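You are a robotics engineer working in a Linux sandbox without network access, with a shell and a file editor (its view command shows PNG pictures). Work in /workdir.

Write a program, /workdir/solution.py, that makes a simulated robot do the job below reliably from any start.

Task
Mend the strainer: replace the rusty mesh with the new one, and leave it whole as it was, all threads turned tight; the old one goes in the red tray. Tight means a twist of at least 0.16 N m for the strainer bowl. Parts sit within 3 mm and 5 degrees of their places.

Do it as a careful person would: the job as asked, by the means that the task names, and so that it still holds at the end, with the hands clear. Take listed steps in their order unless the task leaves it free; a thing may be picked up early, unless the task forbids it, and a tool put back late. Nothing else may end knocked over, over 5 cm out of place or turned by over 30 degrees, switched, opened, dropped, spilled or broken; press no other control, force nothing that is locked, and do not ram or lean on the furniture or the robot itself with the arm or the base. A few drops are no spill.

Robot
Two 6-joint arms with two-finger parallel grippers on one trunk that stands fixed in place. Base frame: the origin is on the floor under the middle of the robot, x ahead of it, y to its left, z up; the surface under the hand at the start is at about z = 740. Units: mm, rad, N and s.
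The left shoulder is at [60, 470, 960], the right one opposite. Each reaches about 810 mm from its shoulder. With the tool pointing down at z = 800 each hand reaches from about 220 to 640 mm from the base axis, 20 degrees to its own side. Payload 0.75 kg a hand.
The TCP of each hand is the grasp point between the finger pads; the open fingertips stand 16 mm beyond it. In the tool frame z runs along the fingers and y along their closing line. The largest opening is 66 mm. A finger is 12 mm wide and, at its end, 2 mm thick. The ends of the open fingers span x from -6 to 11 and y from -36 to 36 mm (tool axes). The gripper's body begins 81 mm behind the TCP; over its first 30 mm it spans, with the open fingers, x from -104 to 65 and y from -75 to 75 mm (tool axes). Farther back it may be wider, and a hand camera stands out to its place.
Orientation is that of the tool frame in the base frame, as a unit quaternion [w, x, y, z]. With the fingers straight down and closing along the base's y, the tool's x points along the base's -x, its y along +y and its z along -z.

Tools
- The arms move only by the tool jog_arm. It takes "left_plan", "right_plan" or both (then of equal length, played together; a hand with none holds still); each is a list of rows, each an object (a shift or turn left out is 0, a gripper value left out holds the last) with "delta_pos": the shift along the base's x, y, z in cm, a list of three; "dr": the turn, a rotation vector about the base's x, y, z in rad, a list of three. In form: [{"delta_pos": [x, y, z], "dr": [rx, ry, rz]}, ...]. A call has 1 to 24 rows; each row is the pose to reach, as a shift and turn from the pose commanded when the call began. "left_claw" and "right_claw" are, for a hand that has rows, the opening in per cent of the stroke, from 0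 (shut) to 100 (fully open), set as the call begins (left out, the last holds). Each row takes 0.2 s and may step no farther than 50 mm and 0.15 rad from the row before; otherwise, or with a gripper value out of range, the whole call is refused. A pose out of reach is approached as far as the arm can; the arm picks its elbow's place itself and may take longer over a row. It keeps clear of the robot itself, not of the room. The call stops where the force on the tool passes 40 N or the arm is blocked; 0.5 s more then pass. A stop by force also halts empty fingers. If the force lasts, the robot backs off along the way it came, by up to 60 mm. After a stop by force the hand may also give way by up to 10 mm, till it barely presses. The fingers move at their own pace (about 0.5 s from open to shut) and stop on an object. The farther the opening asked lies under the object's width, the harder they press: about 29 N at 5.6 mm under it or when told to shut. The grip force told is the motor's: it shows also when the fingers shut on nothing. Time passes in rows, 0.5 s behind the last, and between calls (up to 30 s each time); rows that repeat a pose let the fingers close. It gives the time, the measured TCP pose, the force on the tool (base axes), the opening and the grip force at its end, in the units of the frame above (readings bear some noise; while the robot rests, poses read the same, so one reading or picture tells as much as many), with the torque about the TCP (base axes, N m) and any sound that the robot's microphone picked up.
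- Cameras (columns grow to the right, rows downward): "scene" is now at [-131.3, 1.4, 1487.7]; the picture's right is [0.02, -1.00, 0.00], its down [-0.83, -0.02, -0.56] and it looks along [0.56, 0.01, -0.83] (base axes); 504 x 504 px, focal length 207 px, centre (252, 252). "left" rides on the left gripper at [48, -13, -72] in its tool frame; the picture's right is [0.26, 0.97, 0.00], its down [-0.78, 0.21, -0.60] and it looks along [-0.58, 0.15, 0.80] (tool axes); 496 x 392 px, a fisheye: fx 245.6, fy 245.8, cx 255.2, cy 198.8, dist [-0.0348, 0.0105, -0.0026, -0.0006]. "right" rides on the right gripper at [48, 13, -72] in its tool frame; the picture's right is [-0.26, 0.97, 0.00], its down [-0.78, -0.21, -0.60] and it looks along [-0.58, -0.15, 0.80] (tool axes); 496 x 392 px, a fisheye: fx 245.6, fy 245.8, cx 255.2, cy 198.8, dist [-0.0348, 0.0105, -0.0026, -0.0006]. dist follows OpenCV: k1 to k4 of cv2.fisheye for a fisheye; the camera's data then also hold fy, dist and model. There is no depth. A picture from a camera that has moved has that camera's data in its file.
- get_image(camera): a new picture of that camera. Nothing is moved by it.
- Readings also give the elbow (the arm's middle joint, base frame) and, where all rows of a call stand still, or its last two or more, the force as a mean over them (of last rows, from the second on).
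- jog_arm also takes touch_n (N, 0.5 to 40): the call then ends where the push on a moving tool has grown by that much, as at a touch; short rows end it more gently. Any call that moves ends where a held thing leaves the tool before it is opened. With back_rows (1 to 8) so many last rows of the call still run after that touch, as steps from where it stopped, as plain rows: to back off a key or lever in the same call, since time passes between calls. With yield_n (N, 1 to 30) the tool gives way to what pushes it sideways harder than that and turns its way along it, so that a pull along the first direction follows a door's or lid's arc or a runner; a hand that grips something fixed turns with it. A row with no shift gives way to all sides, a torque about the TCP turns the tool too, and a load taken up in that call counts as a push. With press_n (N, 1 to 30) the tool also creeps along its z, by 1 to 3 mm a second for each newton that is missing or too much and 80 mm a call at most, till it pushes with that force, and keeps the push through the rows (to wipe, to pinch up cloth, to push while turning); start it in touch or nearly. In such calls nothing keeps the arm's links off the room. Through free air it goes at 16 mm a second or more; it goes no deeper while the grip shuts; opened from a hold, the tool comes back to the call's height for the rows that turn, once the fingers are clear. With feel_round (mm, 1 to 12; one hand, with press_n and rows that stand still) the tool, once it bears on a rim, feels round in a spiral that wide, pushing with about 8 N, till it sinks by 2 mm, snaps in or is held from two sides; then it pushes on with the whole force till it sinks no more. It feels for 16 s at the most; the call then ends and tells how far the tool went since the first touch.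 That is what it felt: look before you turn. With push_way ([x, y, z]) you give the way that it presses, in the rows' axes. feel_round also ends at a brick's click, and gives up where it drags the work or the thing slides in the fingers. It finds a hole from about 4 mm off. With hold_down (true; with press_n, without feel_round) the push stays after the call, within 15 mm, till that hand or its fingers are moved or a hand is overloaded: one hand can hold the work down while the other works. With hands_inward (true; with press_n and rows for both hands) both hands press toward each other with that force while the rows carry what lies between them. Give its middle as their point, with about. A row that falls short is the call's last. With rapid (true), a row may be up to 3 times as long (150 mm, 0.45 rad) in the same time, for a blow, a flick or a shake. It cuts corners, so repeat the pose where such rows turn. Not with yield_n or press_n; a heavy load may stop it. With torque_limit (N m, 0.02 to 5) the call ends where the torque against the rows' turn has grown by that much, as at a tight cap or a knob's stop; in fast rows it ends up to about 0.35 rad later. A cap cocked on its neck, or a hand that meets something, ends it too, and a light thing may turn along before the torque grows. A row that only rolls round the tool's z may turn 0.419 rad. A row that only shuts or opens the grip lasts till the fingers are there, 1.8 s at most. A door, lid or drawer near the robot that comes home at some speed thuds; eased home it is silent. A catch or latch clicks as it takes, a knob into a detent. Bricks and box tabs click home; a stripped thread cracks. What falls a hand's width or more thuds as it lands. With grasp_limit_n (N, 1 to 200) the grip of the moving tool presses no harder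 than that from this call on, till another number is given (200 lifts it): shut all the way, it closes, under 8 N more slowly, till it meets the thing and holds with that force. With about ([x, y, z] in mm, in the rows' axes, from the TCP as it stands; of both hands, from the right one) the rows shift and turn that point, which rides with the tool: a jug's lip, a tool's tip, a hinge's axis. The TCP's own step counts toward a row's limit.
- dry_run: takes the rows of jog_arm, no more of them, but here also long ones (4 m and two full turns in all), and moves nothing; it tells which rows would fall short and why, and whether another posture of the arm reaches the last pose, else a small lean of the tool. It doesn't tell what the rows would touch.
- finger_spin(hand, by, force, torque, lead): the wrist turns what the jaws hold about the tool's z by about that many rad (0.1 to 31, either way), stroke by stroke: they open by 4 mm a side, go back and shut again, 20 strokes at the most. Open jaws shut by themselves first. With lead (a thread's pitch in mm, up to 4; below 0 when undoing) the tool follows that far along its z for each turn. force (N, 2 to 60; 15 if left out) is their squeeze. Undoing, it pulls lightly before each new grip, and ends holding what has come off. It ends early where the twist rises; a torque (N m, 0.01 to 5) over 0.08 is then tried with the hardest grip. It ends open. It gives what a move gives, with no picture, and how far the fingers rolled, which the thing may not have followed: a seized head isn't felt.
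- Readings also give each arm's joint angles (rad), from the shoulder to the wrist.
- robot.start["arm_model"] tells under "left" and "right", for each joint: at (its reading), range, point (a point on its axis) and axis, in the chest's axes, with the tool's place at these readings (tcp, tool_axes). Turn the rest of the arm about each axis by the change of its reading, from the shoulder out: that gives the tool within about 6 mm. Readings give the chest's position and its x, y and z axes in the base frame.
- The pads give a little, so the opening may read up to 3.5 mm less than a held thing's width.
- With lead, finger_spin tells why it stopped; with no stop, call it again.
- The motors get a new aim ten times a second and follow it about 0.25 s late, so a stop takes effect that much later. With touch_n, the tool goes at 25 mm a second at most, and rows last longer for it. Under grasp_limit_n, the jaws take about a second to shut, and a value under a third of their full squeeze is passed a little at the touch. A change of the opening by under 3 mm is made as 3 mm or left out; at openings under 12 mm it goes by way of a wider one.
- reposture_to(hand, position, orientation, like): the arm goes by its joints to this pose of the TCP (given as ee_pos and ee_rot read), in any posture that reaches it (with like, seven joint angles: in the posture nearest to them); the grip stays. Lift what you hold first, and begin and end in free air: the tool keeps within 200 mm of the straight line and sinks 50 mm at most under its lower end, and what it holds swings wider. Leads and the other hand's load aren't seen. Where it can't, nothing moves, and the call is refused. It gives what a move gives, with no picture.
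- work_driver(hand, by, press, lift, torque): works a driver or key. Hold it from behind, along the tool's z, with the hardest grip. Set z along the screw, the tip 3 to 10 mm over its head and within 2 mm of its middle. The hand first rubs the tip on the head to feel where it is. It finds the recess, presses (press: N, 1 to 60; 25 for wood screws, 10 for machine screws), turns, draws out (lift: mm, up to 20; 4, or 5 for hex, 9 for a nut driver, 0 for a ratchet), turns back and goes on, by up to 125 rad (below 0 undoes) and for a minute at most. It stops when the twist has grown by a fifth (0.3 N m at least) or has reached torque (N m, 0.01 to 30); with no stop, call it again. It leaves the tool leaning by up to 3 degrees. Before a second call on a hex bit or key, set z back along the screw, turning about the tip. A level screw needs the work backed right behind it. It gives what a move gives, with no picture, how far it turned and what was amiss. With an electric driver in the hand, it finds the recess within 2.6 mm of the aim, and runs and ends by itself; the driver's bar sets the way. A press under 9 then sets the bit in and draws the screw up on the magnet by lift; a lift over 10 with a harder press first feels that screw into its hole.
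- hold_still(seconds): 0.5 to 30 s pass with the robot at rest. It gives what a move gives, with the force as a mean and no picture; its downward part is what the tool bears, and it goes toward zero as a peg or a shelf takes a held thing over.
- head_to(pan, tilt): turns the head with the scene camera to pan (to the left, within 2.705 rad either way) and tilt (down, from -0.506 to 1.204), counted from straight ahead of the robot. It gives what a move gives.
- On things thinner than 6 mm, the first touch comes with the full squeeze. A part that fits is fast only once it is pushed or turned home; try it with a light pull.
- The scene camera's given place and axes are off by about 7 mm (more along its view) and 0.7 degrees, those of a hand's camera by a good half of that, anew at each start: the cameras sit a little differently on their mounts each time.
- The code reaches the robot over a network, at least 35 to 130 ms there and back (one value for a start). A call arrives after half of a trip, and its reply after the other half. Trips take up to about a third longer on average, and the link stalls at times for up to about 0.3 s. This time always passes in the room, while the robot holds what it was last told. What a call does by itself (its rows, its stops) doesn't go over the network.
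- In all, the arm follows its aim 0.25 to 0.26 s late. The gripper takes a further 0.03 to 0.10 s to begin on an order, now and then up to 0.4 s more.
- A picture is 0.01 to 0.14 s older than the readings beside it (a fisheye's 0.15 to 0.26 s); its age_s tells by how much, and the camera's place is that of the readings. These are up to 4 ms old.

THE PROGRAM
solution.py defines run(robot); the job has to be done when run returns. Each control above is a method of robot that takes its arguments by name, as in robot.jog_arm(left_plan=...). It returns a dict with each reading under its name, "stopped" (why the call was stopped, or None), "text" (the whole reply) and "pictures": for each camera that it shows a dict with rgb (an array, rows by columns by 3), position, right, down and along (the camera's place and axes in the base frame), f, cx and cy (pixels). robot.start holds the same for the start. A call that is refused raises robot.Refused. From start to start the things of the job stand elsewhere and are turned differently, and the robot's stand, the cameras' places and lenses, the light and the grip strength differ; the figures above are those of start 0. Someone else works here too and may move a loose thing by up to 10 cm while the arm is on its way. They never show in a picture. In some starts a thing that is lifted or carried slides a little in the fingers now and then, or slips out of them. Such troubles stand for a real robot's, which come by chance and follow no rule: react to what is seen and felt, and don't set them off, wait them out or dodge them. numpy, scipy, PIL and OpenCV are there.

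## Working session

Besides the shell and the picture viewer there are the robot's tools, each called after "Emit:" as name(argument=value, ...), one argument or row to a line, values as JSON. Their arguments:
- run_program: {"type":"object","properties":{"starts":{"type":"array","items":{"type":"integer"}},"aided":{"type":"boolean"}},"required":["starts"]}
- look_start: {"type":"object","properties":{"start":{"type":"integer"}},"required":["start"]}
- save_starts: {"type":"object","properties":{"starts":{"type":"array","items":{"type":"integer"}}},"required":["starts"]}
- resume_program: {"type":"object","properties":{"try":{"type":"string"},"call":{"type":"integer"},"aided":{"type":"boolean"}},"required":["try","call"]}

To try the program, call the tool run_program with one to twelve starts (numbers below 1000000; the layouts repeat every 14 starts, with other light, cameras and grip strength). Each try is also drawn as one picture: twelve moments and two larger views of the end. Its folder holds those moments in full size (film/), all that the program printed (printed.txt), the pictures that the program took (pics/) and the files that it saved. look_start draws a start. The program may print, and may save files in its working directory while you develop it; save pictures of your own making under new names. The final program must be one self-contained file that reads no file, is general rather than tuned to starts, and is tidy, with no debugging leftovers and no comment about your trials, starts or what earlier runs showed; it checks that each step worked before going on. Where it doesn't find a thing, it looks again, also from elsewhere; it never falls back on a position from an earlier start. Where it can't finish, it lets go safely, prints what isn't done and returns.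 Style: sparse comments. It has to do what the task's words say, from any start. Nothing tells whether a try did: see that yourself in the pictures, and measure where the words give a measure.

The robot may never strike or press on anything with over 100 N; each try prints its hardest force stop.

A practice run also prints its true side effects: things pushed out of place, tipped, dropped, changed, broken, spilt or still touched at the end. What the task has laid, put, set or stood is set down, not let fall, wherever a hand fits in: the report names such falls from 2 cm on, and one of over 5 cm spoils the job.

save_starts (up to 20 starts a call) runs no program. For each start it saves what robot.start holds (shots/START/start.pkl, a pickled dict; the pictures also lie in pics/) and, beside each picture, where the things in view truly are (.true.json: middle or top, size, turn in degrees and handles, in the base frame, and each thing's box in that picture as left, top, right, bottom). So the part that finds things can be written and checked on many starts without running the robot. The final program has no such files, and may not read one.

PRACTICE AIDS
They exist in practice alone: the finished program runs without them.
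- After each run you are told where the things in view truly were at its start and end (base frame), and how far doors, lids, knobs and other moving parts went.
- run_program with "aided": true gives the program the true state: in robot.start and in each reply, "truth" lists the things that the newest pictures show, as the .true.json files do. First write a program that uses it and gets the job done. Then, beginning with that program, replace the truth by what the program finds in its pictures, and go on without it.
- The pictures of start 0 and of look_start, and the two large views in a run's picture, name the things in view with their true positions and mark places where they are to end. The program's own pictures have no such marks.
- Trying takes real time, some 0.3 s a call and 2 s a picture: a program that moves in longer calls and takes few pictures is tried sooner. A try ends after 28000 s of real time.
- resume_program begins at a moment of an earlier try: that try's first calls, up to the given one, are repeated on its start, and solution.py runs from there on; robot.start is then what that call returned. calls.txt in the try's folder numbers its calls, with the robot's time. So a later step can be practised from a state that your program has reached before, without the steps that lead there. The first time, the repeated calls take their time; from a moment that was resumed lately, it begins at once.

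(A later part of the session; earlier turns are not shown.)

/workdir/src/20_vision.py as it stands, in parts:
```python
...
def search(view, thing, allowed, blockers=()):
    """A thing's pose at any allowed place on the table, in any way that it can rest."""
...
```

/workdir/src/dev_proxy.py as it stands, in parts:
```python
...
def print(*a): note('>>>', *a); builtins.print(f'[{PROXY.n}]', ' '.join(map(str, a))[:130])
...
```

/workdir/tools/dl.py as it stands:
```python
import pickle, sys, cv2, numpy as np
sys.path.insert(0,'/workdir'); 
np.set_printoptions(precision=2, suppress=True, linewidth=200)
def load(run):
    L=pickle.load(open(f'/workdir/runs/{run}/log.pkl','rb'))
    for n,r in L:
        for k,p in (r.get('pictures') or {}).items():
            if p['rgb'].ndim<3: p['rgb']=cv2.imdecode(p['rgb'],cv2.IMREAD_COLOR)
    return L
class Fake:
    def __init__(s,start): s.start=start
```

Emit:
run_program(
  starts=[140,142,147,149,152,144,153,155],
  aided=true,
)

```text
start 140: the program ran to its end; ended at 612 s after 260 calls; force stops 2, the hardest at 49 N; side effects: none; picture: runs/034_start140/film.png
truly, at the start (base frame, mm): strainer head middle [438.0, -96.0, 799.0], turned -75.0 degrees; new mesh middle [422.0, 277.0, 774.0], turned 112.0 degrees; strainer cover middle [438.0, -96.0, 856.0], turned -75.0 degrees; scrap top [426.0, -339.0, 744.0], turned -69.0 degrees; red tray middle [426.0, -339.0, 755.0], turned -69.0 degrees; strainer board middle [460.0, 267.0, 744.0], turned -100.0 degrees
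truly, at the end (base frame, mm): strainer head middle [426.0, -96.0, 799.0], turned -68.0 degrees; new mesh middle [357.0, 55.0, 766.0], turned 85.0 degrees; mesh keeper middle [426.0, -96.0, 859.0], turned -68.0 degrees; strainer bowl middle [274.0, -105.0, 765.0], turned 130.0 degrees; strainer cover middle [598.0, -259.0, 798.0], turned -97.0 degrees; rusty mesh middle [426.0, -96.0, 824.0], turned -68.0 degrees; scrap top [426.0, -339.0, 744.0], turned -69.0 degrees; red tray middle [426.0, -339.0, 755.0], turned -69.0 degrees; strainer board middle [460.0, 267.0, 744.0], turned -100.0 degrees; purple towel middle [661.0, 518.0, 768.0], its own corners [[627.0, 557.0, 775.0], [599.0, 487.0, 803.0], [750.0, 462.0, 786.0], [752.0, 582.0, 757.0]], 19% lying open; green linen box middle [660.0, 520.0, 775.0], turned -90.0 degrees; banded pack of pillowcases middle [428.0, -786.0, 967.0], turned 179.0 degrees; banded pack of pillowcases middle [428.0, -786.0, 932.0], turned -178.0 degrees; banded pack of pillowcases middle [427.0, -786.0, 897.0], turned -178.0 degrees
[12] While sighting it with the left hand: the left arm fell short.
[157] While taking off the bowl: INJECTED DROP.
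[187] While taking off the bowl: the bowl is nowhere in sight.
[218] While taking off the bowl: the bowl is nowhere in sight.
[238] While taking off the bowl: the right arm was stopped: stopped in row 9 (right hand): the force on the tool passed its limit at 49 
[257] While taking off the bowl: the right arm was stopped: stopped in row 9 (right hand): the force on the tool passed its limit at 40 
[260] NOT DONE taking off the bowl

start 142: the program ran to its end; ended at 743 s after 278 calls; force stops 0; side effects: none; picture: runs/034_start142/film.png
truly, at the start (base frame, mm): strainer head middle [384.0, -101.0, 799.0], turned -143.0 degrees; new mesh middle [358.0, 219.0, 774.0], turned 162.0 degrees; strainer cover middle [384.0, -101.0, 856.0], turned -143.0 degrees; scrap top [376.0, -346.0, 744.0], turned -76.0 degrees; red tray middle [376.0, -346.0, 755.0], turned -76.0 degrees; strainer board middle [466.0, 267.0, 744.0], turned -88.0 degrees
truly, at the end (base frame, mm): strainer head middle [370.0, -102.0, 799.0], turned -135.0 degrees; new mesh middle [307.0, 39.0, 766.0], turned 141.0 degrees; mesh keeper middle [370.0, -102.0, 859.0], turned -135.0 degrees; strainer bowl middle [557.0, -311.0, 765.0], turned 81.0 degrees; strainer cover middle [549.0, -255.0, 798.0], turned -169.0 degrees; rusty mesh middle [370.0, -101.0, 824.0], turned -135.0 degrees; scrap top [376.0, -346.0, 744.0], turned -76.0 degrees; red tray middle [376.0, -346.0, 755.0], turned -76.0 degrees; strainer board middle [466.0, 267.0, 744.0], turned -88.0 degrees; purple towel middle [611.0, 519.0, 768.0], its own corners [[577.0, 558.0, 775.0], [549.0, 487.0, 803.0], [700.0, 463.0, 786.0], [702.0, 583.0, 757.0]], 19% lying open; green linen box middle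 [610.0, 520.0, 775.0], turned -90.0 degrees; banded pack of pillowcases middle [378.0, -786.0, 967.0], turned 179.0 degrees; banded pack of pillowcases middle [378.0, -786.0, 932.0], turned -178.0 degrees; banded pack of pillowcases middle [378.0, -786.0, 897.0], turned -178.0 degrees
[143] While taking off the bowl: INJECTED DROP.
[176] While taking off the bowl: the bowl is nowhere in sight.
[210] While taking off the bowl: the bowl is nowhere in sight.
[244] While taking off the bowl: the bowl is nowhere in sight.
[275] While taking off the bowl: the bowl is nowhere in sight.
[278] NOT DONE taking off the bowl

start 147: the program ran to its end; ended at 762 s after 534 calls; force stops 0; side effects: none; picture: runs/034_start147/film.png
truly, at the start (base frame, mm): strainer head middle [493.0, -66.0, 799.0], turned -149.0 degrees; new mesh middle [424.0, 264.0, 774.0], turned -14.0 degrees; strainer cover middle [493.0, -66.0, 856.0], turned -149.0 degrees; scrap top [384.0, -363.0, 744.0], turned -111.0 degrees; strainer board middle [476.0, 253.0, 744.0], turned -75.0 degrees; red tray middle [384.0, -363.0, 755.0], turned -111.0 degrees; leaflet middle [753.0, 28.0, 873.0], turned -88.0 degrees
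truly, at the end (base frame, mm): strainer head middle [486.0, -69.0, 799.0], turned -147.0 degrees; new mesh middle [486.0, -69.0, 824.0], turned -60.0 degrees; strainer cover middle [486.0, -69.0, 856.0], turned -148.0 degrees; rusty mesh middle [386.0, -362.0, 770.0], turned 174.0 degrees; scrap top [384.0, -363.0, 744.0], turned -111.0 degrees; red tray middle [384.0, -363.0, 755.0], turned -111.0 degrees; strainer board middle [476.0, 253.0, 744.0], turned -75.0 degrees; purple towel middle [611.0, 518.0, 768.0], its own corners [[577.0, 557.0, 775.0], [549.0, 487.0, 803.0], [700.0, 462.0, 786.0], [702.0, 582.0, 757.0]], 19% lying open; green linen box middle [610.0, 520.0, 775.0], turned -90.0 degrees; banded pack of pillowcases middle [378.0, -786.0, 967.0], turned 179.0 degrees; banded pack of pillowcases middle [378.0, -786.0, 932.0], turned -178.0 degrees; banded pack of pillowcases middle [377.0, -786.0, 897.0], turned -178.0 degrees
[141] While taking off the bowl: the right arm was stopped: stopped in row 8 (right hand): the held thing left the tool; the commanded p
[171] While taking off the bowl: INJECTED DROP.
[232] While putting the rusty mesh in the tray: INJECTED DROP.
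[258] While putting the rusty mesh in the tray: the right arm was stopped: stopped in row 5 (right hand): the held thing left the tool; 
[367] While screwing on the bowl: the bowl is not where it was.

start 149: the program ran to its end; ended at 1442 s after 1123 calls; force stops 0; side effects: none; picture: runs/034_start149/film.png
truly, at the start (base frame, mm): strainer head middle [443.0, -48.0, 799.0], turned -118.0 degrees; new mesh middle [411.0, 213.0, 774.0], turned 141.0 degrees; strainer cover middle [443.0, -48.0, 856.0], turned -118.0 degrees; scrap top [453.0, -400.0, 744.0], turned -103.0 degrees; red tray middle [453.0, -400.0, 755.0], turned -103.0 degrees; strainer board middle [524.0, 196.0, 744.0], turned -91.0 degrees
truly, at the end (base frame, mm): strainer head middle [445.0, -54.0, 799.0], turned -122.0 degrees; new mesh middle [446.0, -54.0, 824.0], turned 101.0 degrees; mesh keeper middle [445.0, -54.0, 859.0], turned -129.0 degrees; strainer bowl middle [445.0, -54.0, 845.0], turned 120.0 degrees; strainer cover middle [575.0, -224.0, 769.0], turned 45.0 degrees; rusty mesh middle [453.0, -400.0, 770.0], turned -156.0 degrees; scrap top [453.0, -400.0, 744.0], turned -103.0 degrees; red tray middle [453.0, -400.0, 755.0], turned -103.0 degrees; strainer board middle [524.0, 196.0, 744.0], turned -91.0 degrees; purple towel middle [661.0, 468.0, 768.0], its own corners [[627.0, 507.0, 775.0], [599.0, 437.0, 803.0], [750.0, 412.0, 786.0], [752.0, 532.0, 757.0]], 19% lying open; green linen box middle [660.0, 470.0, 775.0], turned -90.0 degrees
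[84] While taking off the cover: INJECTED DROP.
[176] While taking off the keeper: INJECTED DROP.
[569] While pressing on the cover: the cover cannot be brought within the right hand's reach.
[703] While pressing on the cover: the cover cannot be brought within the right hand's reach.
[841] While pressing on the cover: the cover cannot be brought within the right hand's reach.
[985] While pressing on the cover: the cover cannot be brought within the right hand's reach.
[1120] While pressing on the cover: the cover cannot be brought within the right hand's reach.
[1123] NOT DONE pressing on the cover

start 152: the program ran to its end; ended at 719 s after 491 calls; force stops 0; side effects: none; picture: runs/034_start152/film.png
truly, at the start (base frame, mm): strainer head middle [305.0, -24.0, 799.0], turned -96.0 degrees; new mesh middle [263.0, 169.0, 774.0], turned 140.0 degrees; strainer cover middle [305.0, -24.0, 856.0], turned -96.0 degrees; scrap top [318.0, -357.0, 744.0], turned -52.0 degrees; strainer board middle [363.0, 239.0, 744.0], turned -88.0 degrees; red tray middle [318.0, -357.0, 755.0], turned -52.0 degrees; leaflet middle [650.0, 8.0, 873.0], turned -84.0 degrees
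truly, at the end (base frame, mm): strainer head middle [304.0, -27.0, 799.0], turned -97.0 degrees; strainer cover middle [304.0, -27.0, 856.0], turned -42.0 degrees; rusty mesh middle [318.0, -356.0, 770.0], turned -130.0 degrees; scrap top [318.0, -357.0, 744.0], turned -52.0 degrees; red tray middle [318.0, -357.0, 755.0], turned -52.0 degrees; strainer board middle [363.0, 239.0, 744.0], turned -88.0 degrees; purple towel middle [511.0, 519.0, 768.0], its own corners [[477.0, 558.0, 775.0], [449.0, 487.0, 803.0], [600.0, 463.0, 786.0], [602.0, 583.0, 757.0]], 19% lying open; green linen box middle [510.0, 520.0, 775.0], turned -90.0 degrees; banded pack of pillowcases middle [278.0, -786.0, 967.0], turned 179.0 degrees; banded pack of pillowcases middle [278.0, -786.0, 932.0], turned -178.0 degrees; banded pack of pillowcases middle [278.0, -786.0, 897.0], turned -178.0 degrees; teal t-shirt middle [690.0, -513.0, 770.0], its own corners (two of the hem, then the upper outer ends) [[636.0, -529.0, 741.0], [649.0, -466.0, 741.0], [672.0, -417.0, 741.0], [735.0, -530.0, 741.0]], the middle of its top edge [678.0, -462.0, 773.0], 21% lying open
[51] While taking off the cover: INJECTED DROP.
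[149] While taking off the keeper: INJECTED DROP.
[417] While pressing on the cover: the cover is not where it was.

start 144: the program ran to its end; ended at 781 s after 524 calls; force stops 0; side effects: none; picture: runs/034_start144/film.png
truly, at the start (base frame, mm): strainer head middle [382.0, -98.0, 799.0], turned -92.0 degrees; new mesh middle [252.0, 197.0, 774.0], turned 95.0 degrees; strainer cover middle [382.0, -98.0, 856.0], turned -92.0 degrees; scrap top [266.0, -345.0, 744.0], turned -82.0 degrees; strainer board middle [291.0, 231.0, 744.0], turned -72.0 degrees; leaflet middle [648.0, 69.0, 873.0], turned -109.0 degrees; red tray middle [266.0, -345.0, 755.0], turned -82.0 degrees
truly, at the end (base frame, mm): strainer head middle [366.0, -98.0, 799.0], turned -82.0 degrees; new mesh middle [366.0, -98.0, 824.0], turned 72.0 degrees; mesh keeper middle [366.0, -98.0, 859.0], turned 40.0 degrees; strainer bowl middle [366.0, -98.0, 845.0], turned 83.0 degrees; strainer cover middle [366.0, -98.0, 856.0], turned -90.0 degrees; rusty mesh middle [265.0, -342.0, 770.0], turned -59.0 degrees; scrap top [266.0, -345.0, 744.0], turned -82.0 degrees; red tray middle [266.0, -345.0, 755.0], turned -82.0 degrees; strainer board middle [291.0, 231.0, 744.0], turned -72.0 degrees; purple towel middle [511.0, 518.0, 768.0], its own corners [[477.0, 557.0, 775.0], [449.0, 487.0, 803.0], [600.0, 462.0, 786.0], [602.0, 582.0, 757.0]], 19% lying open; green linen box middle [510.0, 520.0, 775.0], turned -90.0 degrees; banded pack of pillowcases middle [278.0, -786.0, 967.0], turned 179.0 degrees; banded pack of pillowcases middle [278.0, -786.0, 932.0], turned -178.0 degrees; teal t-shirt middle [690.0, -513.0, 770.0], its own corners (two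 of the hem, then the upper outer ends) [[636.0, -529.0, 741.0], [648.0, -467.0, 741.0], [672.0, -417.0, 741.0], [735.0, -531.0, 741.0]], the middle of its top edge [678.0, -462.0, 773.0], 21% lying open; banded pack of pillowcases middle [277.0, -786.0, 897.0], turned -178.0 degrees; leaflet middle [648.0, 69.0, 873.0], turned -109.0 degrees
[147] While taking off the bowl: INJECTED DROP.
[175] While taking off the keeper: INJECTED DROP.
[258] While pressing on the keeper: the keeper is not where it was.
[295] While pressing on the keeper: the keeper is not where it was.

start 153: the program ran to its end; ended at 634 s after 254 calls; force stops 0; side effects: none; picture: runs/034_start153/film.png
truly, at the start (base frame, mm): strainer head middle [499.0, -131.0, 799.0], turned -59.0 degrees; new mesh middle [403.0, 60.0, 774.0], turned -58.0 degrees; strainer cover middle [499.0, -131.0, 856.0], turned -59.0 degrees; scrap top [468.0, -418.0, 744.0], turned -59.0 degrees; strainer board middle [457.0, 138.0, 744.0], turned -92.0 degrees; red tray middle [468.0, -418.0, 755.0], turned -59.0 degrees
truly, at the end (base frame, mm): strainer head middle [489.0, -131.0, 799.0], turned -54.0 degrees; new mesh middle [403.0, 60.0, 774.0], turned -58.0 degrees; mesh keeper middle [489.0, -131.0, 859.0], turned -54.0 degrees; strainer bowl middle [585.0, -306.0, 765.0], turned 120.0 degrees; strainer cover middle [367.0, -235.0, 798.0], turned -61.0 degrees; rusty mesh middle [489.0, -131.0, 824.0], turned -54.0 degrees; scrap top [468.0, -418.0, 744.0], turned -59.0 degrees; red tray middle [468.0, -418.0, 755.0], turned -59.0 degrees; strainer board middle [457.0, 138.0, 744.0], turned -92.0 degrees; purple towel middle [661.0, 418.0, 768.0], its own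 corners [[627.0, 457.0, 775.0], [599.0, 387.0, 803.0], [750.0, 362.0, 786.0], [752.0, 482.0, 757.0]], 19% lying open; green linen box middle [660.0, 420.0, 775.0], turned -90.0 degrees
[125] While taking off the bowl: INJECTED DROP.
[155] While taking off the bowl: the bowl is nowhere in sight.
[189] While taking off the bowl: the bowl is nowhere in sight.
[220] While taking off the bowl: the bowl is nowhere in sight.
[251] While taking off the bowl: the bowl is nowhere in sight.
[254] NOT DONE taking off the bowl

start 155: the program ran to its end; ended at 647 s after 270 calls; force stops 1, the hardest at 40 N; side effects: wf bowl on the floor; picture: runs/034_start155/film.png
truly, at the start (base frame, mm): strainer head middle [497.0, -147.0, 799.0], turned -165.0 degrees; new mesh middle [519.0, 122.0, 774.0], turned 180.0 degrees; strainer cover middle [497.0, -147.0, 856.0], turned -165.0 degrees; scrap top [419.0, -397.0, 744.0], turned -71.0 degrees; red tray middle [419.0, -397.0, 755.0], turned -71.0 degrees; strainer board middle [500.0, 189.0, 744.0], turned -89.0 degrees
truly, at the end (base frame, mm): strainer head middle [485.0, -144.0, 799.0], turned -158.0 degrees; new mesh middle [412.0, -8.0, 766.0], turned 163.0 degrees; mesh keeper middle [485.0, -144.0, 859.0], turned -158.0 degrees; strainer cover middle [572.0, -306.0, 798.0], turned 176.0 degrees; rusty mesh middle [485.0, -144.0, 824.0], turned -158.0 degrees; scrap top [419.0, -397.0, 744.0], turned -71.0 degrees; red tray middle [419.0, -397.0, 755.0], turned -71.0 degrees; strainer board middle [500.0, 189.0, 744.0], turned -89.0 degrees; purple towel middle [661.0, 469.0, 768.0], its own corners [[627.0, 508.0, 775.0], [599.0, 437.0, 803.0], [750.0, 413.0, 786.0], [752.0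, 533.0, 757.0]], 19% lying open; green linen box middle [660.0, 470.0, 775.0], turned -90.0 degrees
[156] While taking off the bowl: INJECTED DROP.
[186] While taking off the bowl: the bowl is nowhere in sight.
[217] While taking off the bowl: the bowl is nowhere in sight.
[237] While taking off the bowl: the right arm was stopped: stopped in row 10 (right hand): the force on the tool passed its limit at 40
[267] While taking off the bowl: the bowl is nowhere in sight.
[270] NOT DONE taking off the bowl
```

```bash
cd /workdir && for r in 034_start142 034_start144 034_start153; do echo == $r; grep -E "=====|\] head|>>>|!!" runs/$r/notes.txt | awk -F'[][ ]' '$2<150' | cut -c1-120 | head -48; done
```

```text
== 034_start142
[0 0s] ===== finding the strainer
[4 7s] ===== sighting it with the left hand
[13 26s] ===== sighting it with the right hand
[23 48s] ===== fetching the new mesh
[49 111s] ===== taking off the cover
[53 119s] head [ 388.3 -102.2  739.7] [-0.2  0.4 57.3] 0.778 0.756
[55 122s] head [ 388.4 -102.2  740.3] [-0.5  0.3 57.3] 0.714 0.683
[58 124s] head [ 388.1 -102.4  740.4] [-0.3  0.4 57.3] 0.699 0.614
[64 132s] !! {'heard': 'pop'}
[65 132s] head [ 388.3 -102.6  739.4] [-0.3  0.4 57.3] 0.768 0.628
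[77 154s] ===== taking off the bowl
[80 159s] head [ 389.1 -102.8  738.8] [-0.4  0.5 57.3] 0.72 0.677
[84 165s] head [ 386.  -103.6  740.5] [ 0.  -0.1 57.3] 0.655 0.63
[86 167s] head [ 386.1 -103.7  740.5] [ 0.   0.  57.3] 0.637 0.613
[93 181s] head [ 382.3 -104.7  740. ] [-0.1  0.1 57.3] 0.635 0.621
[95 183s] head [ 382.  -104.2  741.2] [ 0.1  0.  57.3] 0.655 0.626
[101 195s] head [ 378.1 -104.8  740.5] [ 0.  -0.1 57.3] 0.637 0.627
[103 197s] head [ 378.  -104.9  740.3] [-0.   0.1 57.3] 0.631 0.601
[109 209s] head [ 375.6 -105.3  739.8] [-0.2  0.  57.3] 0.643 0.625
[111 210s] head [ 375.6 -105.4  739.1] [-0.4 -0.  57.3] 0.636 0.598
[113 212s] head [ 375.4 -105.4  739.3] [-0.4  0.1 57.3] 0.642 0.604
[115 214s] head [ 375.2 -105.5  739.2] [-0.3  0.1 57.3] 0.637 0.592
[125 232s] head [ 375.  -103.3  739.9] [-0.2  0.5 57.3] 0.769 0.731
[127 234s] head [ 374.9 -103.4  740. ] [-0.2  0.5 57.3] 0.76 0.734
[129 237s] head [ 373.6 -104.1  740.7] [-0.1  0.6 57.3] 0.622 0.599
[131 239s] head [ 373.6 -104.4  740.8] [-0.   0.7 57.3] 0.62 0.605
[134 242s] head [ 374.2 -103.8  740. ] [-0.   0.5 57.3] 0.649 0.584
[136 244s] head [ 374.5 -103.8  739.8] [-0.2  0.7 57.3] 0.742 0.646
[143 261s] >>> While taking off the bowl: INJECTED DROP.
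== 034_start144
[0 0s] ===== finding the strainer
[4 7s] ===== sighting it with the left hand
[13 26s] ===== sighting it with the right hand
[23 47s] ===== fetching the new mesh
[49 97s] ===== taking off the cover
[53 105s] head [383.8 -86.6 740. ] [-0.4  0.1 57.3] 0.773 0.737
[55 108s] head [383.3 -86.8 740.4] [-0.3 -0.  57.3] 0.674 0.648
[58 110s] head [383.1 -87.4 740.2] [-0.3  0.2 57.3] 0.699 0.677
[61 115s] !! {'heard': 'pop'}
[62 115s] head [383.  -87.8 739.1] [-0.2  0.3 57.3] 0.711 0.639
[74 136s] ===== taking off the bowl
[77 140s] head [383.7 -87.6 738.8] [-0.4  0.4 57.3] 0.712 0.674
[79 142s] head [383.9 -87.7 738.5] [-0.6  0.4 57.3] 0.722 0.67
[83 148s] head [381.1 -89.1 740.6] [-0.   0.2 57.3] 0.666 0.596
[85 150s] head [381.  -89.  741.3] [ 0.1  0.2 57.3] 0.682 0.616
[92 165s] head [375.4 -89.4 741.3] [ 1.   0.3 57.3] 0.573 0.566
[94 168s] head [375.5 -88.8 740.5] [ 0.1  0.  57.3] 0.666 0.621
[96 169s] head [375.5 -88.5 741. ] [ 0.  -0.  57.3] 0.674 0.62
[102 181s] head [371.3 -88.1 740.4] [ 0.   0.  57.3] 0.693 0.648
[104 182s] head [371.  -88.5 741. ] [ 0.1  0.2 57.3] 0.687 0.643
[110 194s] head [367.1 -87.7 740.2] [-0.   0.1 57.3] 0.69 0.652
[112 196s] head [366.9 -88.6 739.7] [-0.1  0.3 57.3] 0.675 0.627
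[122 212s] head [367.8 -87.1 738.4] [-0.4  2.  57.3] 0.659 0.583
[124 214s] head [367.8 -86.6 738.8] [-0.7  1.1 57.3] 0.685 0.62
[126 218s] head [367.2 -86.6 740.3] [-0.5 -0.2 57.3] 0.607 0.537
[128 220s] head [367.1 -87.3 739.9] [-0.3  0.7 57.3] 0.592 0.513
[130 222s] head [367.  -86.9 739.9] [-0.5  0.1 57.3] 0.607 0.522
[132 224s] head [365.9 -87.3 740.9] [-0.   0.9 57.3] 0.6 0.542
[134 227s] head [367.2 -87.1 739.7] [-0.4  0.3 57.3] 0.615 0.534
[137 230s] head [366.9 -87.  740.4] [-0.1 -0.1 57.3] 0.628 0.575
[140 235s] head [365.8 -87.3 741.4] [ 0.6  0.3 57.3] 0.748 0.678
[147 252s] >>> While taking off the bowl: INJECTED DROP.
== 034_start153
[0 0s] ===== finding the strainer
[4 7s] ===== sighting it with the left hand
[13 26s] ===== sighting it with the right hand
[23 46s] ===== fetching the new mesh
[30 60s] ===== taking off the cover
[34 72s] head [ 524.3 -135.1  740. ] [ 0.1  0.1 57.3] 0.777 0.759
[36 74s] head [ 524.1 -135.   740.6] [ 0.1 -0.1 57.3] 0.705 0.684
[38 76s] head [ 524.2 -134.8  741. ] [ 0.  -0.1 57.3] 0.691 0.657
[40 78s] head [ 524.4 -135.1  740.6] [-0.1 -0.  57.3] 0.685 0.649
[42 80s] head [ 524.  -135.2  740.6] [ 0.1 -0.1 57.3] 0.672 0.645
[45 82s] head [ 524.2 -134.9  740.5] [ 0.1 -0.1 57.3] 0.704 0.662
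[49 87s] !! {'heard': 'pop'}
[50 87s] head [ 524.8 -135.6  739.8] [ 0.1  0.2 57.3] 0.761 0.749
[62 108s] ===== taking off the bowl
[65 112s] head [ 525.  -135.5  739.2] [-0.1  0.2 57.3] 0.729 0.711
[69 119s] head [ 521.8 -137.2  739.5] [ 0.3  0.1 57.3] 0.683 0.623
[71 121s] head [ 522.8 -136.6  740. ] [-0.  -0.  57.3] 0.678 0.63
[73 123s] head [ 522.5 -136.9  740.2] [ 0.1  0.1 57.3] 0.677 0.643
[80 137s] head [ 519.5 -137.1  737.7] [ 0.5 -0.2 57.3] 0.715 0.667
[82 139s] head [ 519.5 -137.1  738.9] [ 0.3 -0.2 57.3] 0.69 0.647
[88 151s] head [ 513.6 -137.4  738.8] [ 0.5  0.5 57.3] 0.719 0.687
[90 153s] head [ 514.  -137.   739.9] [ 0.2 -0.  57.3] 0.684 0.65
[96 165s] head [ 513.2 -136.5  739.7] [ 0.4 -0.1 57.3] 0.731 0.686
[98 167s] head [ 513.7 -136.9  739.7] [ 0.2 -0.1 57.3] 0.695 0.653
[108 184s] head [ 514.7 -135.6  740. ] [ 0.1  0.3 57.3] 0.777 0.763
[110 186s] head [ 515.3 -135.6  739.9] [-0.   0.2 57.3] 0.759 0.754
[112 189s] head [ 514.7 -135.6  740.7] [ 0.   0.2 57.3] 0.721 0.686
[115 192s] head [ 514.3 -135.3  740.8] [ 0.2  0.1 57.3] 0.709 0.667
[118 196s] head [ 514.6 -135.7  739.7] [ 0.1  0.1 57.3] 0.772 0.747
[125 213s] >>> While taking off the bowl: INJECTED DROP.
```

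```bash
cd /workdir && cat > tools/drift.py <<'E'
import sys,re,glob
import numpy as np
for d in sorted(sum([glob.glob('/workdir/runs/'+a+'*') for a in sys.argv[1:]],[])):
    try: L=open(d+'/notes.txt').read().splitlines()
    except: continue
    out=[];cur=None;last=None;first=None
    for l in L:
        if '=====' in l:
            if cur and first is not None and last is not None and ('bowl' in cur or np.hypot(*(last-first)[:2])>3): out.append('%s %s'%(cur[:14],np.round((last-first)[:2],0)))
            cur=l.split('=====')[1].strip().replace('taking off the ','-').replace('screwing on the ','+').replace('pressing on the ','+'); first=last
        m=re.search(r'\] head \[([^\]]*)\]',l)
        if m:
            last=np.array(m.group(1).split(),float)
            if first is None: first=last
    if cur and first is not None and last is not None and ('bowl' in cur or np.hypot(*(last-first)[:2])>3): out.append('%s %s'%(cur[:14],np.round((last-first)[:2],0)))
    print(d.split('/')[-1],'; '.join(out))
E
python3 tools/drift.py 030 031 032 033 034; diff keep/src_033/40_arm.py src/40_arm.py
```

```text
030_start100 -bowl [-2.  0.]; +bowl [-3. -1.]; +cover [3. 1.]
030_start102 -bowl [-2. -1.]; +bowl [-2. -2.]; +cover [3. 2.]
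030_start104 -bowl [-1. -0.]
030_start106 -bowl [ 0. -3.]; +bowl [-3. -2.]
030_start107 -bowl [-6. -4.]; +bowl [-2. -2.]; +cover [2. 2.]
030_start109 -bowl [-4. -0.]; +bowl [-2. -3.]
030_start110 -bowl [-2. -1.]; +bowl [-2. -2.]
030_start111 -bowl [-1. -1.]; +bowl [-5. -2.]
031_start104 -bowl [-2. -1.]; +bowl [-3. -1.]; +cover [ 4. -1.]
031_start108 -bowl [-1. -1.]; +bowl [-2. -2.]
031_start112 -bowl [-5.  0.]
031_start113 -bowl [-3.  2.]; -keeper [5. 7.]
031_start115 -bowl [-1. -2.]
031_start117 -bowl [-0. -0.]; +bowl [-2. -2.]; +cover [3. 2.]
031_start119 -bowl [-12.  -6.]; +bowl [-2. -0.]
031_start124 -bowl [-0. -1.]
031_start130 -bowl [-1. -0.]; +bowl [-3. -1.]; +cover [3. 2.]
031_start135 -bowl [-2. -0.]; +bowl [-2. -1.]
032_start106 -bowl [-0. -2.]
032_start108 -bowl [-2. -1.]
032_start111 -bowl [-0. -0.]
032_start113 -bowl [-2. -2.]; +bowl [-2.  0.]
032_start115 -bowl [-4. -1.]
032_start119 -bowl [-9.  1.]; +bowl [-6. -2.]
032_start124 -bowl [-2. -3.]
032_start130 -bowl [-2. -0.]
033_start140 -cover [-2. -3.]
033_start142 -bowl [-2. -0.]
033_start144 -bowl [-2. -1.]; +bowl [-3. -3.]; +cover [3. 2.]
033_start145 -bowl [-0.  0.]; +bowl [-3. -1.]; +cover [4. 0.]
033_start147 -bowl [-4. -2.]
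033_start149 -bowl [-2. -1.]
033_start151 -bowl [-2. -0.]; +bowl [-1. -6.]
033_start152 -bowl [-2. -1.]
034_start140 -bowl [-13.   0.]
034_start142 -bowl [-14.  -1.]
034_start144 -bowl [-17.   0.]; +bowl [-2. -1.]
034_start147 -bowl [-4. -1.]; +bowl [-2. -1.]
034_start149 -bowl [-1.  0.]; +bowl [ 0. -6.]
034_start152 -bowl [-3. -2.]; +bowl [-2. -1.]; +cover [4. 0.]
034_start153 -bowl [-10.  -0.]
034_start155 -bowl [-11.   2.]
57c57
<         self.bias, self.offset, self.trim = np.zeros(6), np.zeros(3), np.zeros(6)
---
>         self.bias, self.offset = np.zeros(6), np.zeros(3)
59c59
<         self.held = self.grasp = None
---
>         self.held = self.grasp = self.span = None
173c173
<         return q + self.trim + np.array([0, self.SAG * self.forward(q)[1][2, 1], 0, 0, 0, 0])
---
>         return q + np.array([0, self.SAG * self.forward(q)[1][2, 1], 0, 0, 0, 0])
203c203
<         After a move in free air, what is missed is taken into the trim.
---
>         After a move in free air, what is missed corrects the aim.
222c222
<             self.trim += miss - 0.5 * np.clip(miss, -0.005, 0.005)
---
>             self.aim = self.aim - miss + 0.5 * np.clip(miss, -0.005, 0.005)
254,255c254,264
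<     def spans(self, part):
<         return abs(self.width - part.width) < 4
---
>     def close_on(self, span):
>         """Shut the fingers; True if they meet something that wide."""
>         self.relax()
>         self.grip(0)
>         self.span = span
>         note("gripped", self.width)
>         return self.holds
> 
>     @property
>     def holds(self):
>         return abs(self.width - self.span) < 4
```

```bash
cd /workdir && cat tools/off.py; cat > /tmp/t.py <<'E'
import pickle,glob,sys
import numpy as np
np.set_printoptions(precision=1,suppress=True,linewidth=200)
for d in ['033_start142','033_start144','033_start151','032_start111','031_start119','033_start147']:
    L=pickle.load(open(f'/workdir/runs/{d}/log.pkl','rb'))
    print(d)
    rows=[]
    for i,(n,r) in enumerate(L):
        s=r.get('_snap')
        if s: rows.append((i,s['arms']['right']['trim']*1e3,s['arms']['right']['held'],r.get('right_ee_pos'),r.get('stopped')))
    T=np.array([r[1] for r in rows if r[0]>25])
    print(' mean',T.mean(0),'sd',T.std(0),'min',T.min(0),'max',T.max(0))
    for r in rows[30:150:12]: print('  ',r[0],r[1],r[2],r[3])
    del L
E
python3 /tmp/t.py
```

```text
"""offline job from a checkpoint"""
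import sys,time,pickle; sys.path.insert(0,'/workdir/tools')
from dl import *
import solution as S
def job_at(run,ck):
    St=pickle.load(open(f'/workdir/runs/{run}/ck_{ck}.pkl','rb'))
    S.note=lambda *a: None
    j=S.Job(Fake(St['start'])); S.restore(j,St); return j
033_start142
 mean [-1.1 -4.9 -0.1  1.5 -2.1 -0.2] sd [1.8 3.2 3.9 4.  4.1 3.8] min [ -5.1 -16.7  -7.8 -11.1 -13.1 -10. ] max [ 2.9  0.8 19.1 12.6  8.7 13.2]
   31 [ 0.2 -1.4 -0.5 -0.  -0.1 -0.7] None [360.6, -370.8, 1004.5]
   43 [ 0.2 -1.4 -0.5 -0.  -0.1 -0.7] None None
   55 [-1.6  0.2 -0.9  1.2 -0.5  0.4] None None
   67 [-1.2 -0.6  0.3  1.3 -3.6  0.2] ('@', 'cover') [378.4, -100.5, 1025.5]
   79 [ 1.4 -5.7  4.5 -2.1 -9.5  3.3] None [380.4, -97.2, 938.3]
   91 [-0.8 -7.2  4.2 -1.6 -8.2  1.2] None [379.8, -100.0, 856.2]
   103 [-0.8 -7.2  4.2 -1.6 -8.2  1.2] None [381.5, -98.7, 859.2]
   115 [-0.6 -7.3  5.1  1.7 -5.6 -3.2] None [379.2, -100.4, 858.8]
   127 [-0.8 -2.8  0.5  1.7 -5.8 -7. ] None None
   139 [-0.1 -6.6  1.   3.  -3.9 -1.2] None [334.8, -150.4, 943.1]
033_start144
 mean [-0.  -4.3  1.4  0.7 -5.3 -0.2] sd [1.6 4.7 4.4 2.1 4.  3. ] min [ -3.6 -23.7  -9.6  -4.4 -17.5 -11.5] max [ 3.3  4.  28.3  6.6  2.6  8.4]
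   31 [-3.6  1.6 -2.8  3.  -2.7 -4. ] None [361.0, -385.1, 1004.3]
   43 [-3.6  1.6 -2.8  3.  -2.7 -4. ] None [361.1, -385.3, 1004.4]
   55 [ 2.  -3.8  3.5  1.  -6.3 -1.3] None None
   67 [ 1.1 -3.3  4.   1.4 -7.1  2. ] ('@', 'cover') None
   79 [ 0.9 -1.7 -3.7 -2.  -1.5  2.9] None None
   91 [-0.8 -8.5  2.5  0.5 -0.5 -1.7] None [381.8, -98.3, 855.3]
   103 [-0.8 -8.5  2.5  0.5 -0.5 -1.7] None [381.5, -99.7, 858.4]
   115 [ -0.9 -10.3   9.3   0.6 -10.   -0.5] None [379.6, -100.1, 936.1]
   127 [-0.6 -2.7  2.6 -4.3 -8.   6.1] ('@', 'bowl') [383.7, -100.1, 946.7]
   139 [-2.4 -8.1 -1.9  2.4 -0.8 -5.5] None [510.8, -300.2, 921.9]
033_start151
 mean [ -5.2 -11.2  69.4 -18.5 -64.   13. ] sd [13.5 26.2 61.3 35.9 52.9 35.1] min [ -45.   -79.8  -10.7  -84.  -150.4  -66.5] max [ 16.   60.6 195.6  42.4   7.1  87.1]
   31 [ -0.8   2.4 -10.7   0.9   2.1   3.1] None [354.4, -378.3, 1001.4]
   43 [ 0.7  3.3  0.3  4.7 -3.8 -4.4] None [348.5, 162.5, 787.9]
   55 [ 0.8  1.3 -7.8  4.3  3.1 -7.8] ('@', 'new mesh') [477.0, -193.9, 784.5]
   67 [ 0.1  2.3  1.1  2.1 -3.3  0.4] None [393.2, -61.4, 913.9]
   79 [ 1.4 -2.9 -0.8  1.  -3.6  1.2] ('@', 'cover') [394.2, -59.2, 929.1]
   91 [ -0.8  -2.3   3.7   2.3 -10.4   2. ] ('@', 'cover') [292.1, 40.9, 856.5]
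   103 [ 0.2 -1.2  4.2  1.5 -8.7  0.3] None [394.0, -63.8, 852.1]
   115 [ 0.6 -6.4  3.6  1.1 -9.   0.8] None [394.2, -62.2, 852.3]
   127 [ 0.6 -6.4  3.6  1.1 -9.   0.8] None [395.2, -62.3, 855.5]
   139 [-0.4 -0.6 -5.1  2.6  2.5 -3. ] None [391.9, -61.1, 865.7]
032_start111
 mean [ 2.3 -0.8 -1.8 -0.5 -1.5  3.8] sd [2.9 4.  5.1 2.4 3.8 3.5] min [ -1.7 -12.3 -12.6  -8.  -11.7  -5.1] max [15.6  9.4 16.3  6.8  6.2 15. ]
   31 [  4.4   8.1 -12.6   1.1   0.2   6.4] None [350.5, -372.1, 1003.6]
   43 [ -0.9  -7.8  13.    1.8 -11.7   2.2] None [498.3, -132.3, 922.1]
   55 [-0.6 -2.1  9.7  1.6 -8.2  2. ] ('@', 'cover') [502.6, -128.8, 940.8]
   67 [-1.6 -3.8  1.4 -0.5 -2.5  7.1] ('@', 'cover') [382.1, -255.7, 863.1]
   79 [ 0.9  2.3 -0.8 -3.7 -3.3  5.3] None [498.8, -132.9, 851.6]
   91 [ 1.  -7.8 -0.3 -0.8 -1.7  4.3] None [498.2, -131.5, 864.6]
   103 [ 1.1 -3.2  1.2  2.5 -2.4 -1. ] None None
   115 [ 2.2 -7.5  5.4 -1.2 -8.9  4.3] None None
   127 [ 2.2 -2.8  3.8 -6.8 -6.5  9.6] ('@', 'bowl') None
   139 [ 1.9 -2.3  0.4 -0.2 -3.6  2.2] None [561.8, -294.4, 868.9]
031_start119
 mean [ 0.4 -6.   5.5 -0.5 -4.1 -0.1] sd [1.2 6.9 9.8 2.5 6.  3.3] min [ -3.6 -28.7  -8.7 -12.3 -25.6 -17.2] max [ 2.6  3.4 40.6 10.5  7.5 13.4]
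   31 [-0.1 -4.2  3.9 -0.7 -3.9 -1.5] None [343.1, -375.0, 1002.5]
   43 [-0.1 -4.2  3.9 -0.7 -3.9 -1.5] None None
   55 [ -2.1  -2.7   5.3   0.1 -10.1  -1.8] None [490.8, -62.9, 921.4]
   67 [-2.1 -4.   4.3  2.  -6.  -5.2] ('@', 'cover') None
   79 [-0.3 -4.  -0.1 -1.4 -4.1  3. ] None None
   91 [ -1.7 -15.4  20.7   3.3 -12.5  -5.1] None [488.6, -66.3, 855.5]
   103 [ -0.9 -28.7  40.6   0.9 -25.6  -4. ] None [486.2, -66.3, 854.8]
   115 [ -1.2 -12.3  18.1   2.6  -5.6  -3.7] None None
   127 [ -1.3 -17.2  12.    1.9  -6.2  -1.3] None [474.1, -72.2, 926.1]
   139 [-0.4  1.2 -2.4  1.5 -0.7 -4. ] ('@', 'bowl') [478.3, -68.7, 876.3]
033_start147
 mean [-0.5  2.4 -1.6 -3.1 -4.9  5.7] sd [ 3.4  8.1 15.5  3.8  6.9  5.7] min [ -6.3 -21.9 -18.5 -22.7 -29.6 -10.9] max [20.8 21.7 47.4  9.  22.6 29.2]
   31 [ 3.1 -1.6  7.7 -1.2 -8.   4.7] None [357.4, -380.3, 1006.3]
   43 [ 3.1 -1.6  7.7 -1.2 -8.   4.7] None [357.3, -380.3, 1006.2]
   55 [  2.   -2.4  14.   -1.5 -15.5   2. ] None [488.2, -62.9, 917.2]
   67 [ 0.6 -2.5  3.6 -2.5 -6.7  1.3] ('@', 'cover') [489.1, -64.8, 919.7]
   79 [ 0.2  0.2  0.8  2.2 -3.7 -6. ] ('@', 'cover') [560.7, -221.0, 862.9]
   91 [-0.7 -3.3 24.9 -1.  -7.1  0.3] None [489.2, -69.4, 853.6]
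   103 [  0.8  -5.5  26.5   0.8 -11.2   2.2] None [491.3, -66.2, 858.2]
   115 [ 0.5 -9.5  9.9  0.2 -8.2  0.3] None None
   127 [-0.7 -4.8  7.9  2.6 -1.7 -2.1] None None
   139 [  0.1  -2.8   9.    1.1 -10.4   0.8] ('@', 'bowl') [340.9, -182.4, 844.9]
```

```bash
cd /workdir && python3 - <<'E'
import re
p='src/40_arm.py'; s=open(p).read()
s=s.replace("self.bias, self.offset = np.zeros(6), np.zeros(3)\n","self.bias, self.offset, self.trim = np.zeros(6), np.zeros(3), np.zeros(6)\n")
s=s.replace("return q + np.array([0, self.SAG","return q + self.trim + np.array([0, self.SAG")
s=s.replace("After a move in free air, what is missed corrects the aim.","After a move in free air, what is missed goes into the trim; what is too much for that corrects the aim.")
s=s.replace("""            self.aim = self.aim - miss + 0.5 * np.clip(miss, -0.005, 0.005)
""","""            wanted = self.trim + miss - 0.5 * np.clip(miss, -0.005, 0.005)
            self.trim = np.clip(wanted, -0.015, 0.015)
            self.aim = self.aim - wanted + self.trim
""")
open(p,'w').write(s)
E
for r in 034_start140 034_start142 034_start153; do echo == $r; grep -E "INJECT|TRUE.*bowl|search|seated" runs/$r/notes.txt | grep -A9 "INJECT drop" | cut -c1-150; done; cat tools/lib.py | head -30; cat tools/v4.py; cat tools/ts.py; cat tools/mkset.py
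```

```text
== 034_start140
[157 276s] INJECT drop bowl
[157 276s] TRUE (strainer bowl (274.0 -105.0 765.0) 130.0 89)
[157 276s] >>> While taking off the bowl: INJECTED DROP.
[162 283s] search bowl [ 338.4 -234.5  839.1] [ 422.  -398.5  760.4] [-0.5  0.9  0. ] 0.22
[165 292s] search bowl [ 360. -230.  740.] [472.4 -38.7 736.7] [ 0. -0.  1.] 0.299
[168 302s] search bowl [ 500. -230.  740.] [ 641.4 -312.6  740.6] [-0.  0.  1.] 0.349
[171 314s] search bowl [ 360. -420.  740.] [ 424.8 -406.9  767.5] [-0.4  0.9  0. ] 0.334
[174 324s] search bowl [ 500. -420.  740.] [ 448.  -668.6  762.6] [1.  0.1 0. ] 0.441
[178 340s] search bowl [360.  60. 740.] [ 367.7 -183.9  771.5] [-0.4  0.9 -0. ] 0.212
[181 350s] search bowl [500.  60. 740.] [575.1 173.5 767.8] [ 0.2  1.  -0. ] 0.297
== 034_start142
[143 261s] INJECT drop bowl
[143 261s] TRUE (strainer bowl (557.0 -311.0 765.0) 81 90)
[143 261s] >>> While taking off the bowl: INJECTED DROP.
[148 270s] search bowl [ 610.7 -357.1  857.5] [ 557.3 -231.8  766.2] [ 0.4  0.9 -0. ] 0.0847
[151 280s] search bowl [ 500. -420.  740.] [ 321.9 -632.9  763.4] [ 1. -0. -0.] 0.506
[154 293s] search bowl [ 368.4 -635.   763.3] [ 627.1 -648.   746.2] [ 0. -0.  1.] 0.357
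[157 307s] search bowl [ 500. -230.  740.] [ 334.6 -220.8  765.8] [-0.7  0.7  0. ] 0.107
[160 319s] search bowl [ 360. -420.  740.] [ 340.1 -178.1  767.3] [-0.7  0.7  0. ] 0.368
[163 331s] search bowl [ 360. -230.  740.] [ 382.1 -195.   763.7] [-0.7  0.7  0. ] 0.118
[167 344s] search bowl [500.  60. 740.] [597.5 230.  769.9] [ 1.   0.1 -0. ] 0.196
== 034_start153
[125 213s] INJECT drop bowl
[125 213s] TRUE (strainer bowl (585.0 -306.0 765.0) 120.0 90)
[125 213s] >>> While taking off the bowl: INJECTED DROP.
[130 221s] search bowl [ 635.3 -263.6  857.4] [610.7 -33.4 766.4] [-1.   0.1 -0. ] 0.342
[133 231s] search bowl [ 500. -230.  740.] [ 542.2 -347.9  768.1] [ 0.3 -0.9  0. ] 0.143
[136 242s] search bowl [ 500. -420.  740.] [ 389.2 -281.9  744.8] [-0.  -0.1  1. ] 0.331
[139 254s] search bowl [ 360. -230.  740.] [595.  -93.9 736.2] [-0.  0.  1.] 0.284
[142 263s] search bowl [ 360. -420.  740.] [ 311.9 -514.   763.3] [ 0.1 -1.  -0. ] 0.282
[146 275s] search bowl [500.  60. 740.] [335.2  80.2 769.5] [0.1 1.  0. ] 0.216
[149 285s] search bowl [360.  60. 740.] [498.8 -72.6 763. ] [-0.8 -0.6 -0. ] 0.227
import pickle, math, sys
import numpy as np, cv2
from scipy.spatial.transform import Rotation as Rot
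from scipy.optimize import least_squares
sys.path.insert(0,'/workdir/src')
from dev_base import mat, rotv, tool, DOWN
def load(run):
    L=pickle.load(open(f'/workdir/runs/{run}/log.pkl','rb')); out=[]; last={}
    for t,r in L:
        last={**last,'pictures':{},**r}; out.append((t,last))
    return out
def camR(p): 
    M=np.array([p['right'],p['down'],p['along']]).T
    u,_,v=np.linalg.svd(M); return u@v
def proj(p,X,R=None,t=None):
    R=camR(p) if R is None else R; t=np.array(p['position']) if t is None else t
    q=(np.asarray(X,float)-t)@R
    if 'dist' in p:
        r=np.hypot(q[...,0],q[...,1])+1e-12; th=np.arctan2(r,q[...,2]); k=p['dist']; t2=th*th
        d=th*(1+t2*(k[0]+t2*(k[1]+t2*(k[2]+t2*k[3]))))/r
        return np.stack([p['cx']+p['f']*q[...,0]*d,p['cy']+p['fy']*q[...,1]*d],-1)
    return np.stack([p['cx']+p['f']*q[...,0]/q[...,2],p['cy']+p['f']*q[...,1]/q[...,2]],-1)
def ray(p,uv):
    uv=np.asarray(uv,float)
    x=(uv[...,0]-p['cx'])/p['f']; y=(uv[...,1]-p['cy'])/p.get('fy',p['f'])
    if 'dist' in p:
        d=np.hypot(x,y)+1e-12; th=d.copy(); k=p['dist']
        for i in range(8):
            t2=th*th; th=d/(1+t2*(k[0]+t2*(k[1]+t2*(k[2]+t2*k[3]))))
        return np.stack([np.sin(th)*x/d,np.sin(th)*y/d,np.cos(th)],-1)
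"""pictures with the program's beliefs drawn: head (green), held (red). usage: v4.py run zoom idx..."""
import sys,time; sys.path.insert(0,'/workdir/tools')
from dl import *; from lib import mont,label,dots
from v2 import view_of
import solution as S
def parts(): return {p.name:p for p in (S.cover(),S.bowl(),S.keeper(),S.mesh('rusty mesh'),S.mesh('new mesh'))}
def after(L,i):
    for n,r in L[i+1:]:
        if '_arm' in r: return r['_arm']
if __name__=='__main__':
    L=load(sys.argv[1]); z=float(sys.argv[2]); ims=[]; P=parts()
    for i in map(int,sys.argv[3:]):
        v,p,a=view_of(L[i][1]); b=after(L,i) or a
        im=cv2.resize(p['rgb'],None,fx=z,fy=z,interpolation=cv2.INTER_CUBIC)
        if not __import__('os').environ.get('RAW'):
            dots(im,v.outline(S.head([P[n] for n in a['stack']]).shape,b['H'])[1],(0,255,0),z,.6)
            if a['held'] and b['grasp'] is not None: dots(im,v.outline(P[a['held']].shape,a['tool']@b['grasp'])[1],(255,0,0),z,.6)
        c=v.project(S.apply(a['tool'],[3,0,30]))*z; x=int(np.clip(c[0]-248,0,im.shape[1]-496)); y=int(np.clip(c[1]-260,0,im.shape[0]-392))
        ims.append(label(im[y:y+392,x:x+496].copy(),i))
    mont(ims,3 if len(ims) in (3,5,6,9) else min(4,len(ims)))
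"""search test. usage: ts.py part [max]"""
import sys; sys.path.insert(0,'/workdir/tools')
from v4 import *
import glob
P=parts(); nm=sys.argv[1]; part=P[nm]; rows=[]; ims=[]
items=[x for f in sorted(glob.glob('/workdir/sets/*.pkl')) for x in pickle.load(open(f,'rb')) if nm in x[3]]
todo=[]
for run,i,r,now,Tt in items:
    a=r['_arm']; c,yaw,tilt=now[nm]
    if np.hypot(*(c-a['tool'][:3,3])[:2])<200: todo.append((run,i,r,now,Tt))
mx=int(sys.argv[2]) if len(sys.argv)>2 else 24
ly=[x for x in todo if x[3][nm][2]>20]; up=[x for x in todo if x[3][nm][2]<=20]
pick=lambda l,n:[l[int(k)] for k in np.unique(np.linspace(0,len(l)-1,n).round())] if l else []
for run,i,r,now,Tt in pick(ly,mx//2)+pick(up,mx//2):
    a=r['_arm']; c,yaw,tilt=now[nm]; p=r['pictures'][a['side']]; p['rgb']=cv2.imdecode(p['rgb'],cv2.IMREAD_COLOR)
    v,p,a=view_of(r)
    if not v.shows(v.project(c[None]))[0]: continue
    others=[a['H'][:3,3]]+[x[0] for k,x in now.items() if k!=nm]
    allowed=lambda q:(np.hypot(*(q-a['tool'][:2,3]).T)<330)&(q[:,0]>200)&np.all([np.hypot(*(q-o[:2]).T)>45 for o in others],0)
    t0=time.time(); f=S.search(v,part,allowed,[(S.head([P[n] for n in a['stack']]).shape,a['H'])])
    err=np.hypot(*(S.apply(f.T,part.height/2*S.Z)-c)[:2]); ft=np.degrees(np.arccos(np.clip(f.T[2,2],-1,1)))
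    rows.append('%s/%d t%.0f>%.0f e%.0f s%.2f%s'%(run[-3:],i,tilt,ft,err,f.score,'' if err<15 and f.score>.5 and abs(ft-tilt)<25 else ' XX')); dt=time.time()-t0
    im=p['rgb'].copy(); dots(im,v.outline(part.shape,f.T)[1],(0,255,255),1,.5); u=v.project(c[None])[0].astype(int); x=np.clip(u[0]-62,0,496-124); y=np.clip(u[1]-62,0,392-124)
    ims.append(label(cv2.resize(im[y:y+124,x:x+124],None,fx=2,fy=2),'%s/%d'%(run[-3:],i)))
print(' | '.join(rows),'| %.1fs'%dt,'bad',sum('XX' in r for r in rows),'of',len(rows)); mont(ims[:24],6)
"""collect pictures taken from above with an empty hand + true part places (program frame) -> /tmp/set_<run>.pkl"""
import sys; sys.path.insert(0,'/workdir/tools')
from v4 import *
import glob
NM={'strainer cover':'cover','strainer bowl':'bowl','mesh keeper':'keeper','rusty mesh':'rusty mesh','new mesh':'new mesh'}
P=parts()
for run in sys.argv[1:]:
    L=pickle.load(open('/workdir/runs/'+run+'/log.pkl','rb')); truth={}; out=[]; seen=set(); d=None
    for i,(n,r) in enumerate(L):
        for t in r.get('truth') or []: truth[t['name']]=t
        a=r.get('_arm')
        if not a or a['H'] is None or i<25 or a['held'] or a['width']<60 or a['tool'][2,3]<850 or a['tool'][2,2]>-.995: continue
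        d=a['H'][:3,3]-truth['strainer head']['centre']; d[2]=0
        key=(a['side'],)+tuple(np.round(a['tool'][:3,3]/25))+tuple(a['stack'])
        if key in seen: continue
        seen.add(key)
        now={NM[t['name']]:(np.array(t['centre'])+d,t['yaw'],t['tilt']) for t in r.get('truth') or [] if t['name'] in NM and NM[t['name']] not in a['stack']}
        if now: out.append((run,i,{k:v for k,v in r.items() if k in ('pictures','_arm')},now,r['_snap']['things']['tray']['T']))
    pickle.dump(out,open('/workdir/sets/%s.pkl'%run,'wb')); print(run,len(out)); del L
```

```bash
cd /workdir && python3 tools/mkset.py 034_start140 034_start142 034_start153 034_start144 034_start147 034_start149 034_start152 034_start155 && ls sets && python3 tools/ts.py bowl 36
```

```text
034_start140 16
034_start142 18
034_start153 15
034_start144 22
034_start147 20
034_start149 14
034_start152 14
034_start155 21
030_start100.pkl
030_start102.pkl
030_start104.pkl
030_start107.pkl
031_start130.pkl
033_start140.pkl
033_start142.pkl
033_start144.pkl
033_start145.pkl
033_start147.pkl
033_start149.pkl
033_start151.pkl
033_start152.pkl
034_start140.pkl
034_start142.pkl
034_start144.pkl
034_start147.pkl
034_start149.pkl
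034_start152.pkl
034_start153.pkl
034_start155.pkl
142/162 t90>89 e3 s0.71 | 142/165 t90>90 e2 s0.60 | 142/174 t90>89 e4 s0.67 | 151/155 t90>1 e19 s0.43 XX | 151/161 t90>90 e5 s0.64 | 151/222 t90>90 e5 s0.70 | 151/225 t90>90 e6 s0.69 | 151/228 t90>90 e5 s0.62 | 151/231 t90>91 e4 s0.74 | 142/148 t90>90 e211 s0.34 XX | 142/157 t90>90 e288 s0.11 XX | 153/130 t90>90 e262 s0.65 XX | 153/133 t90>90 e372 s0.28 XX | 155/177 t114>90 e136 s0.45 XX | 102/238 t0>0 e1 s0.76 | 142/140 t0>91 e312 s0.45 XX | 144/141 t0>1 e1 s0.76 | 145/145 t0>1 e4 s0.73 | 147/149 t0>1 e0 s0.75 | 147/155 t0>1 e0 s0.79 | 149/175 t0>0 e2 s0.68 | 144/152 t0>1 e2 s0.75 | 144/376 t0>0 e4 s0.76 | 147/146 t0>90 e67 s0.43 XX | 147/179 t0>1 e1 s0.77 | 147/240 t0>1 e2 s0.78 | 147/266 t0>1 e2 s0.76 | 147/372 t0>1 e2 s0.76 | 6.6s bad 8 of 28
```

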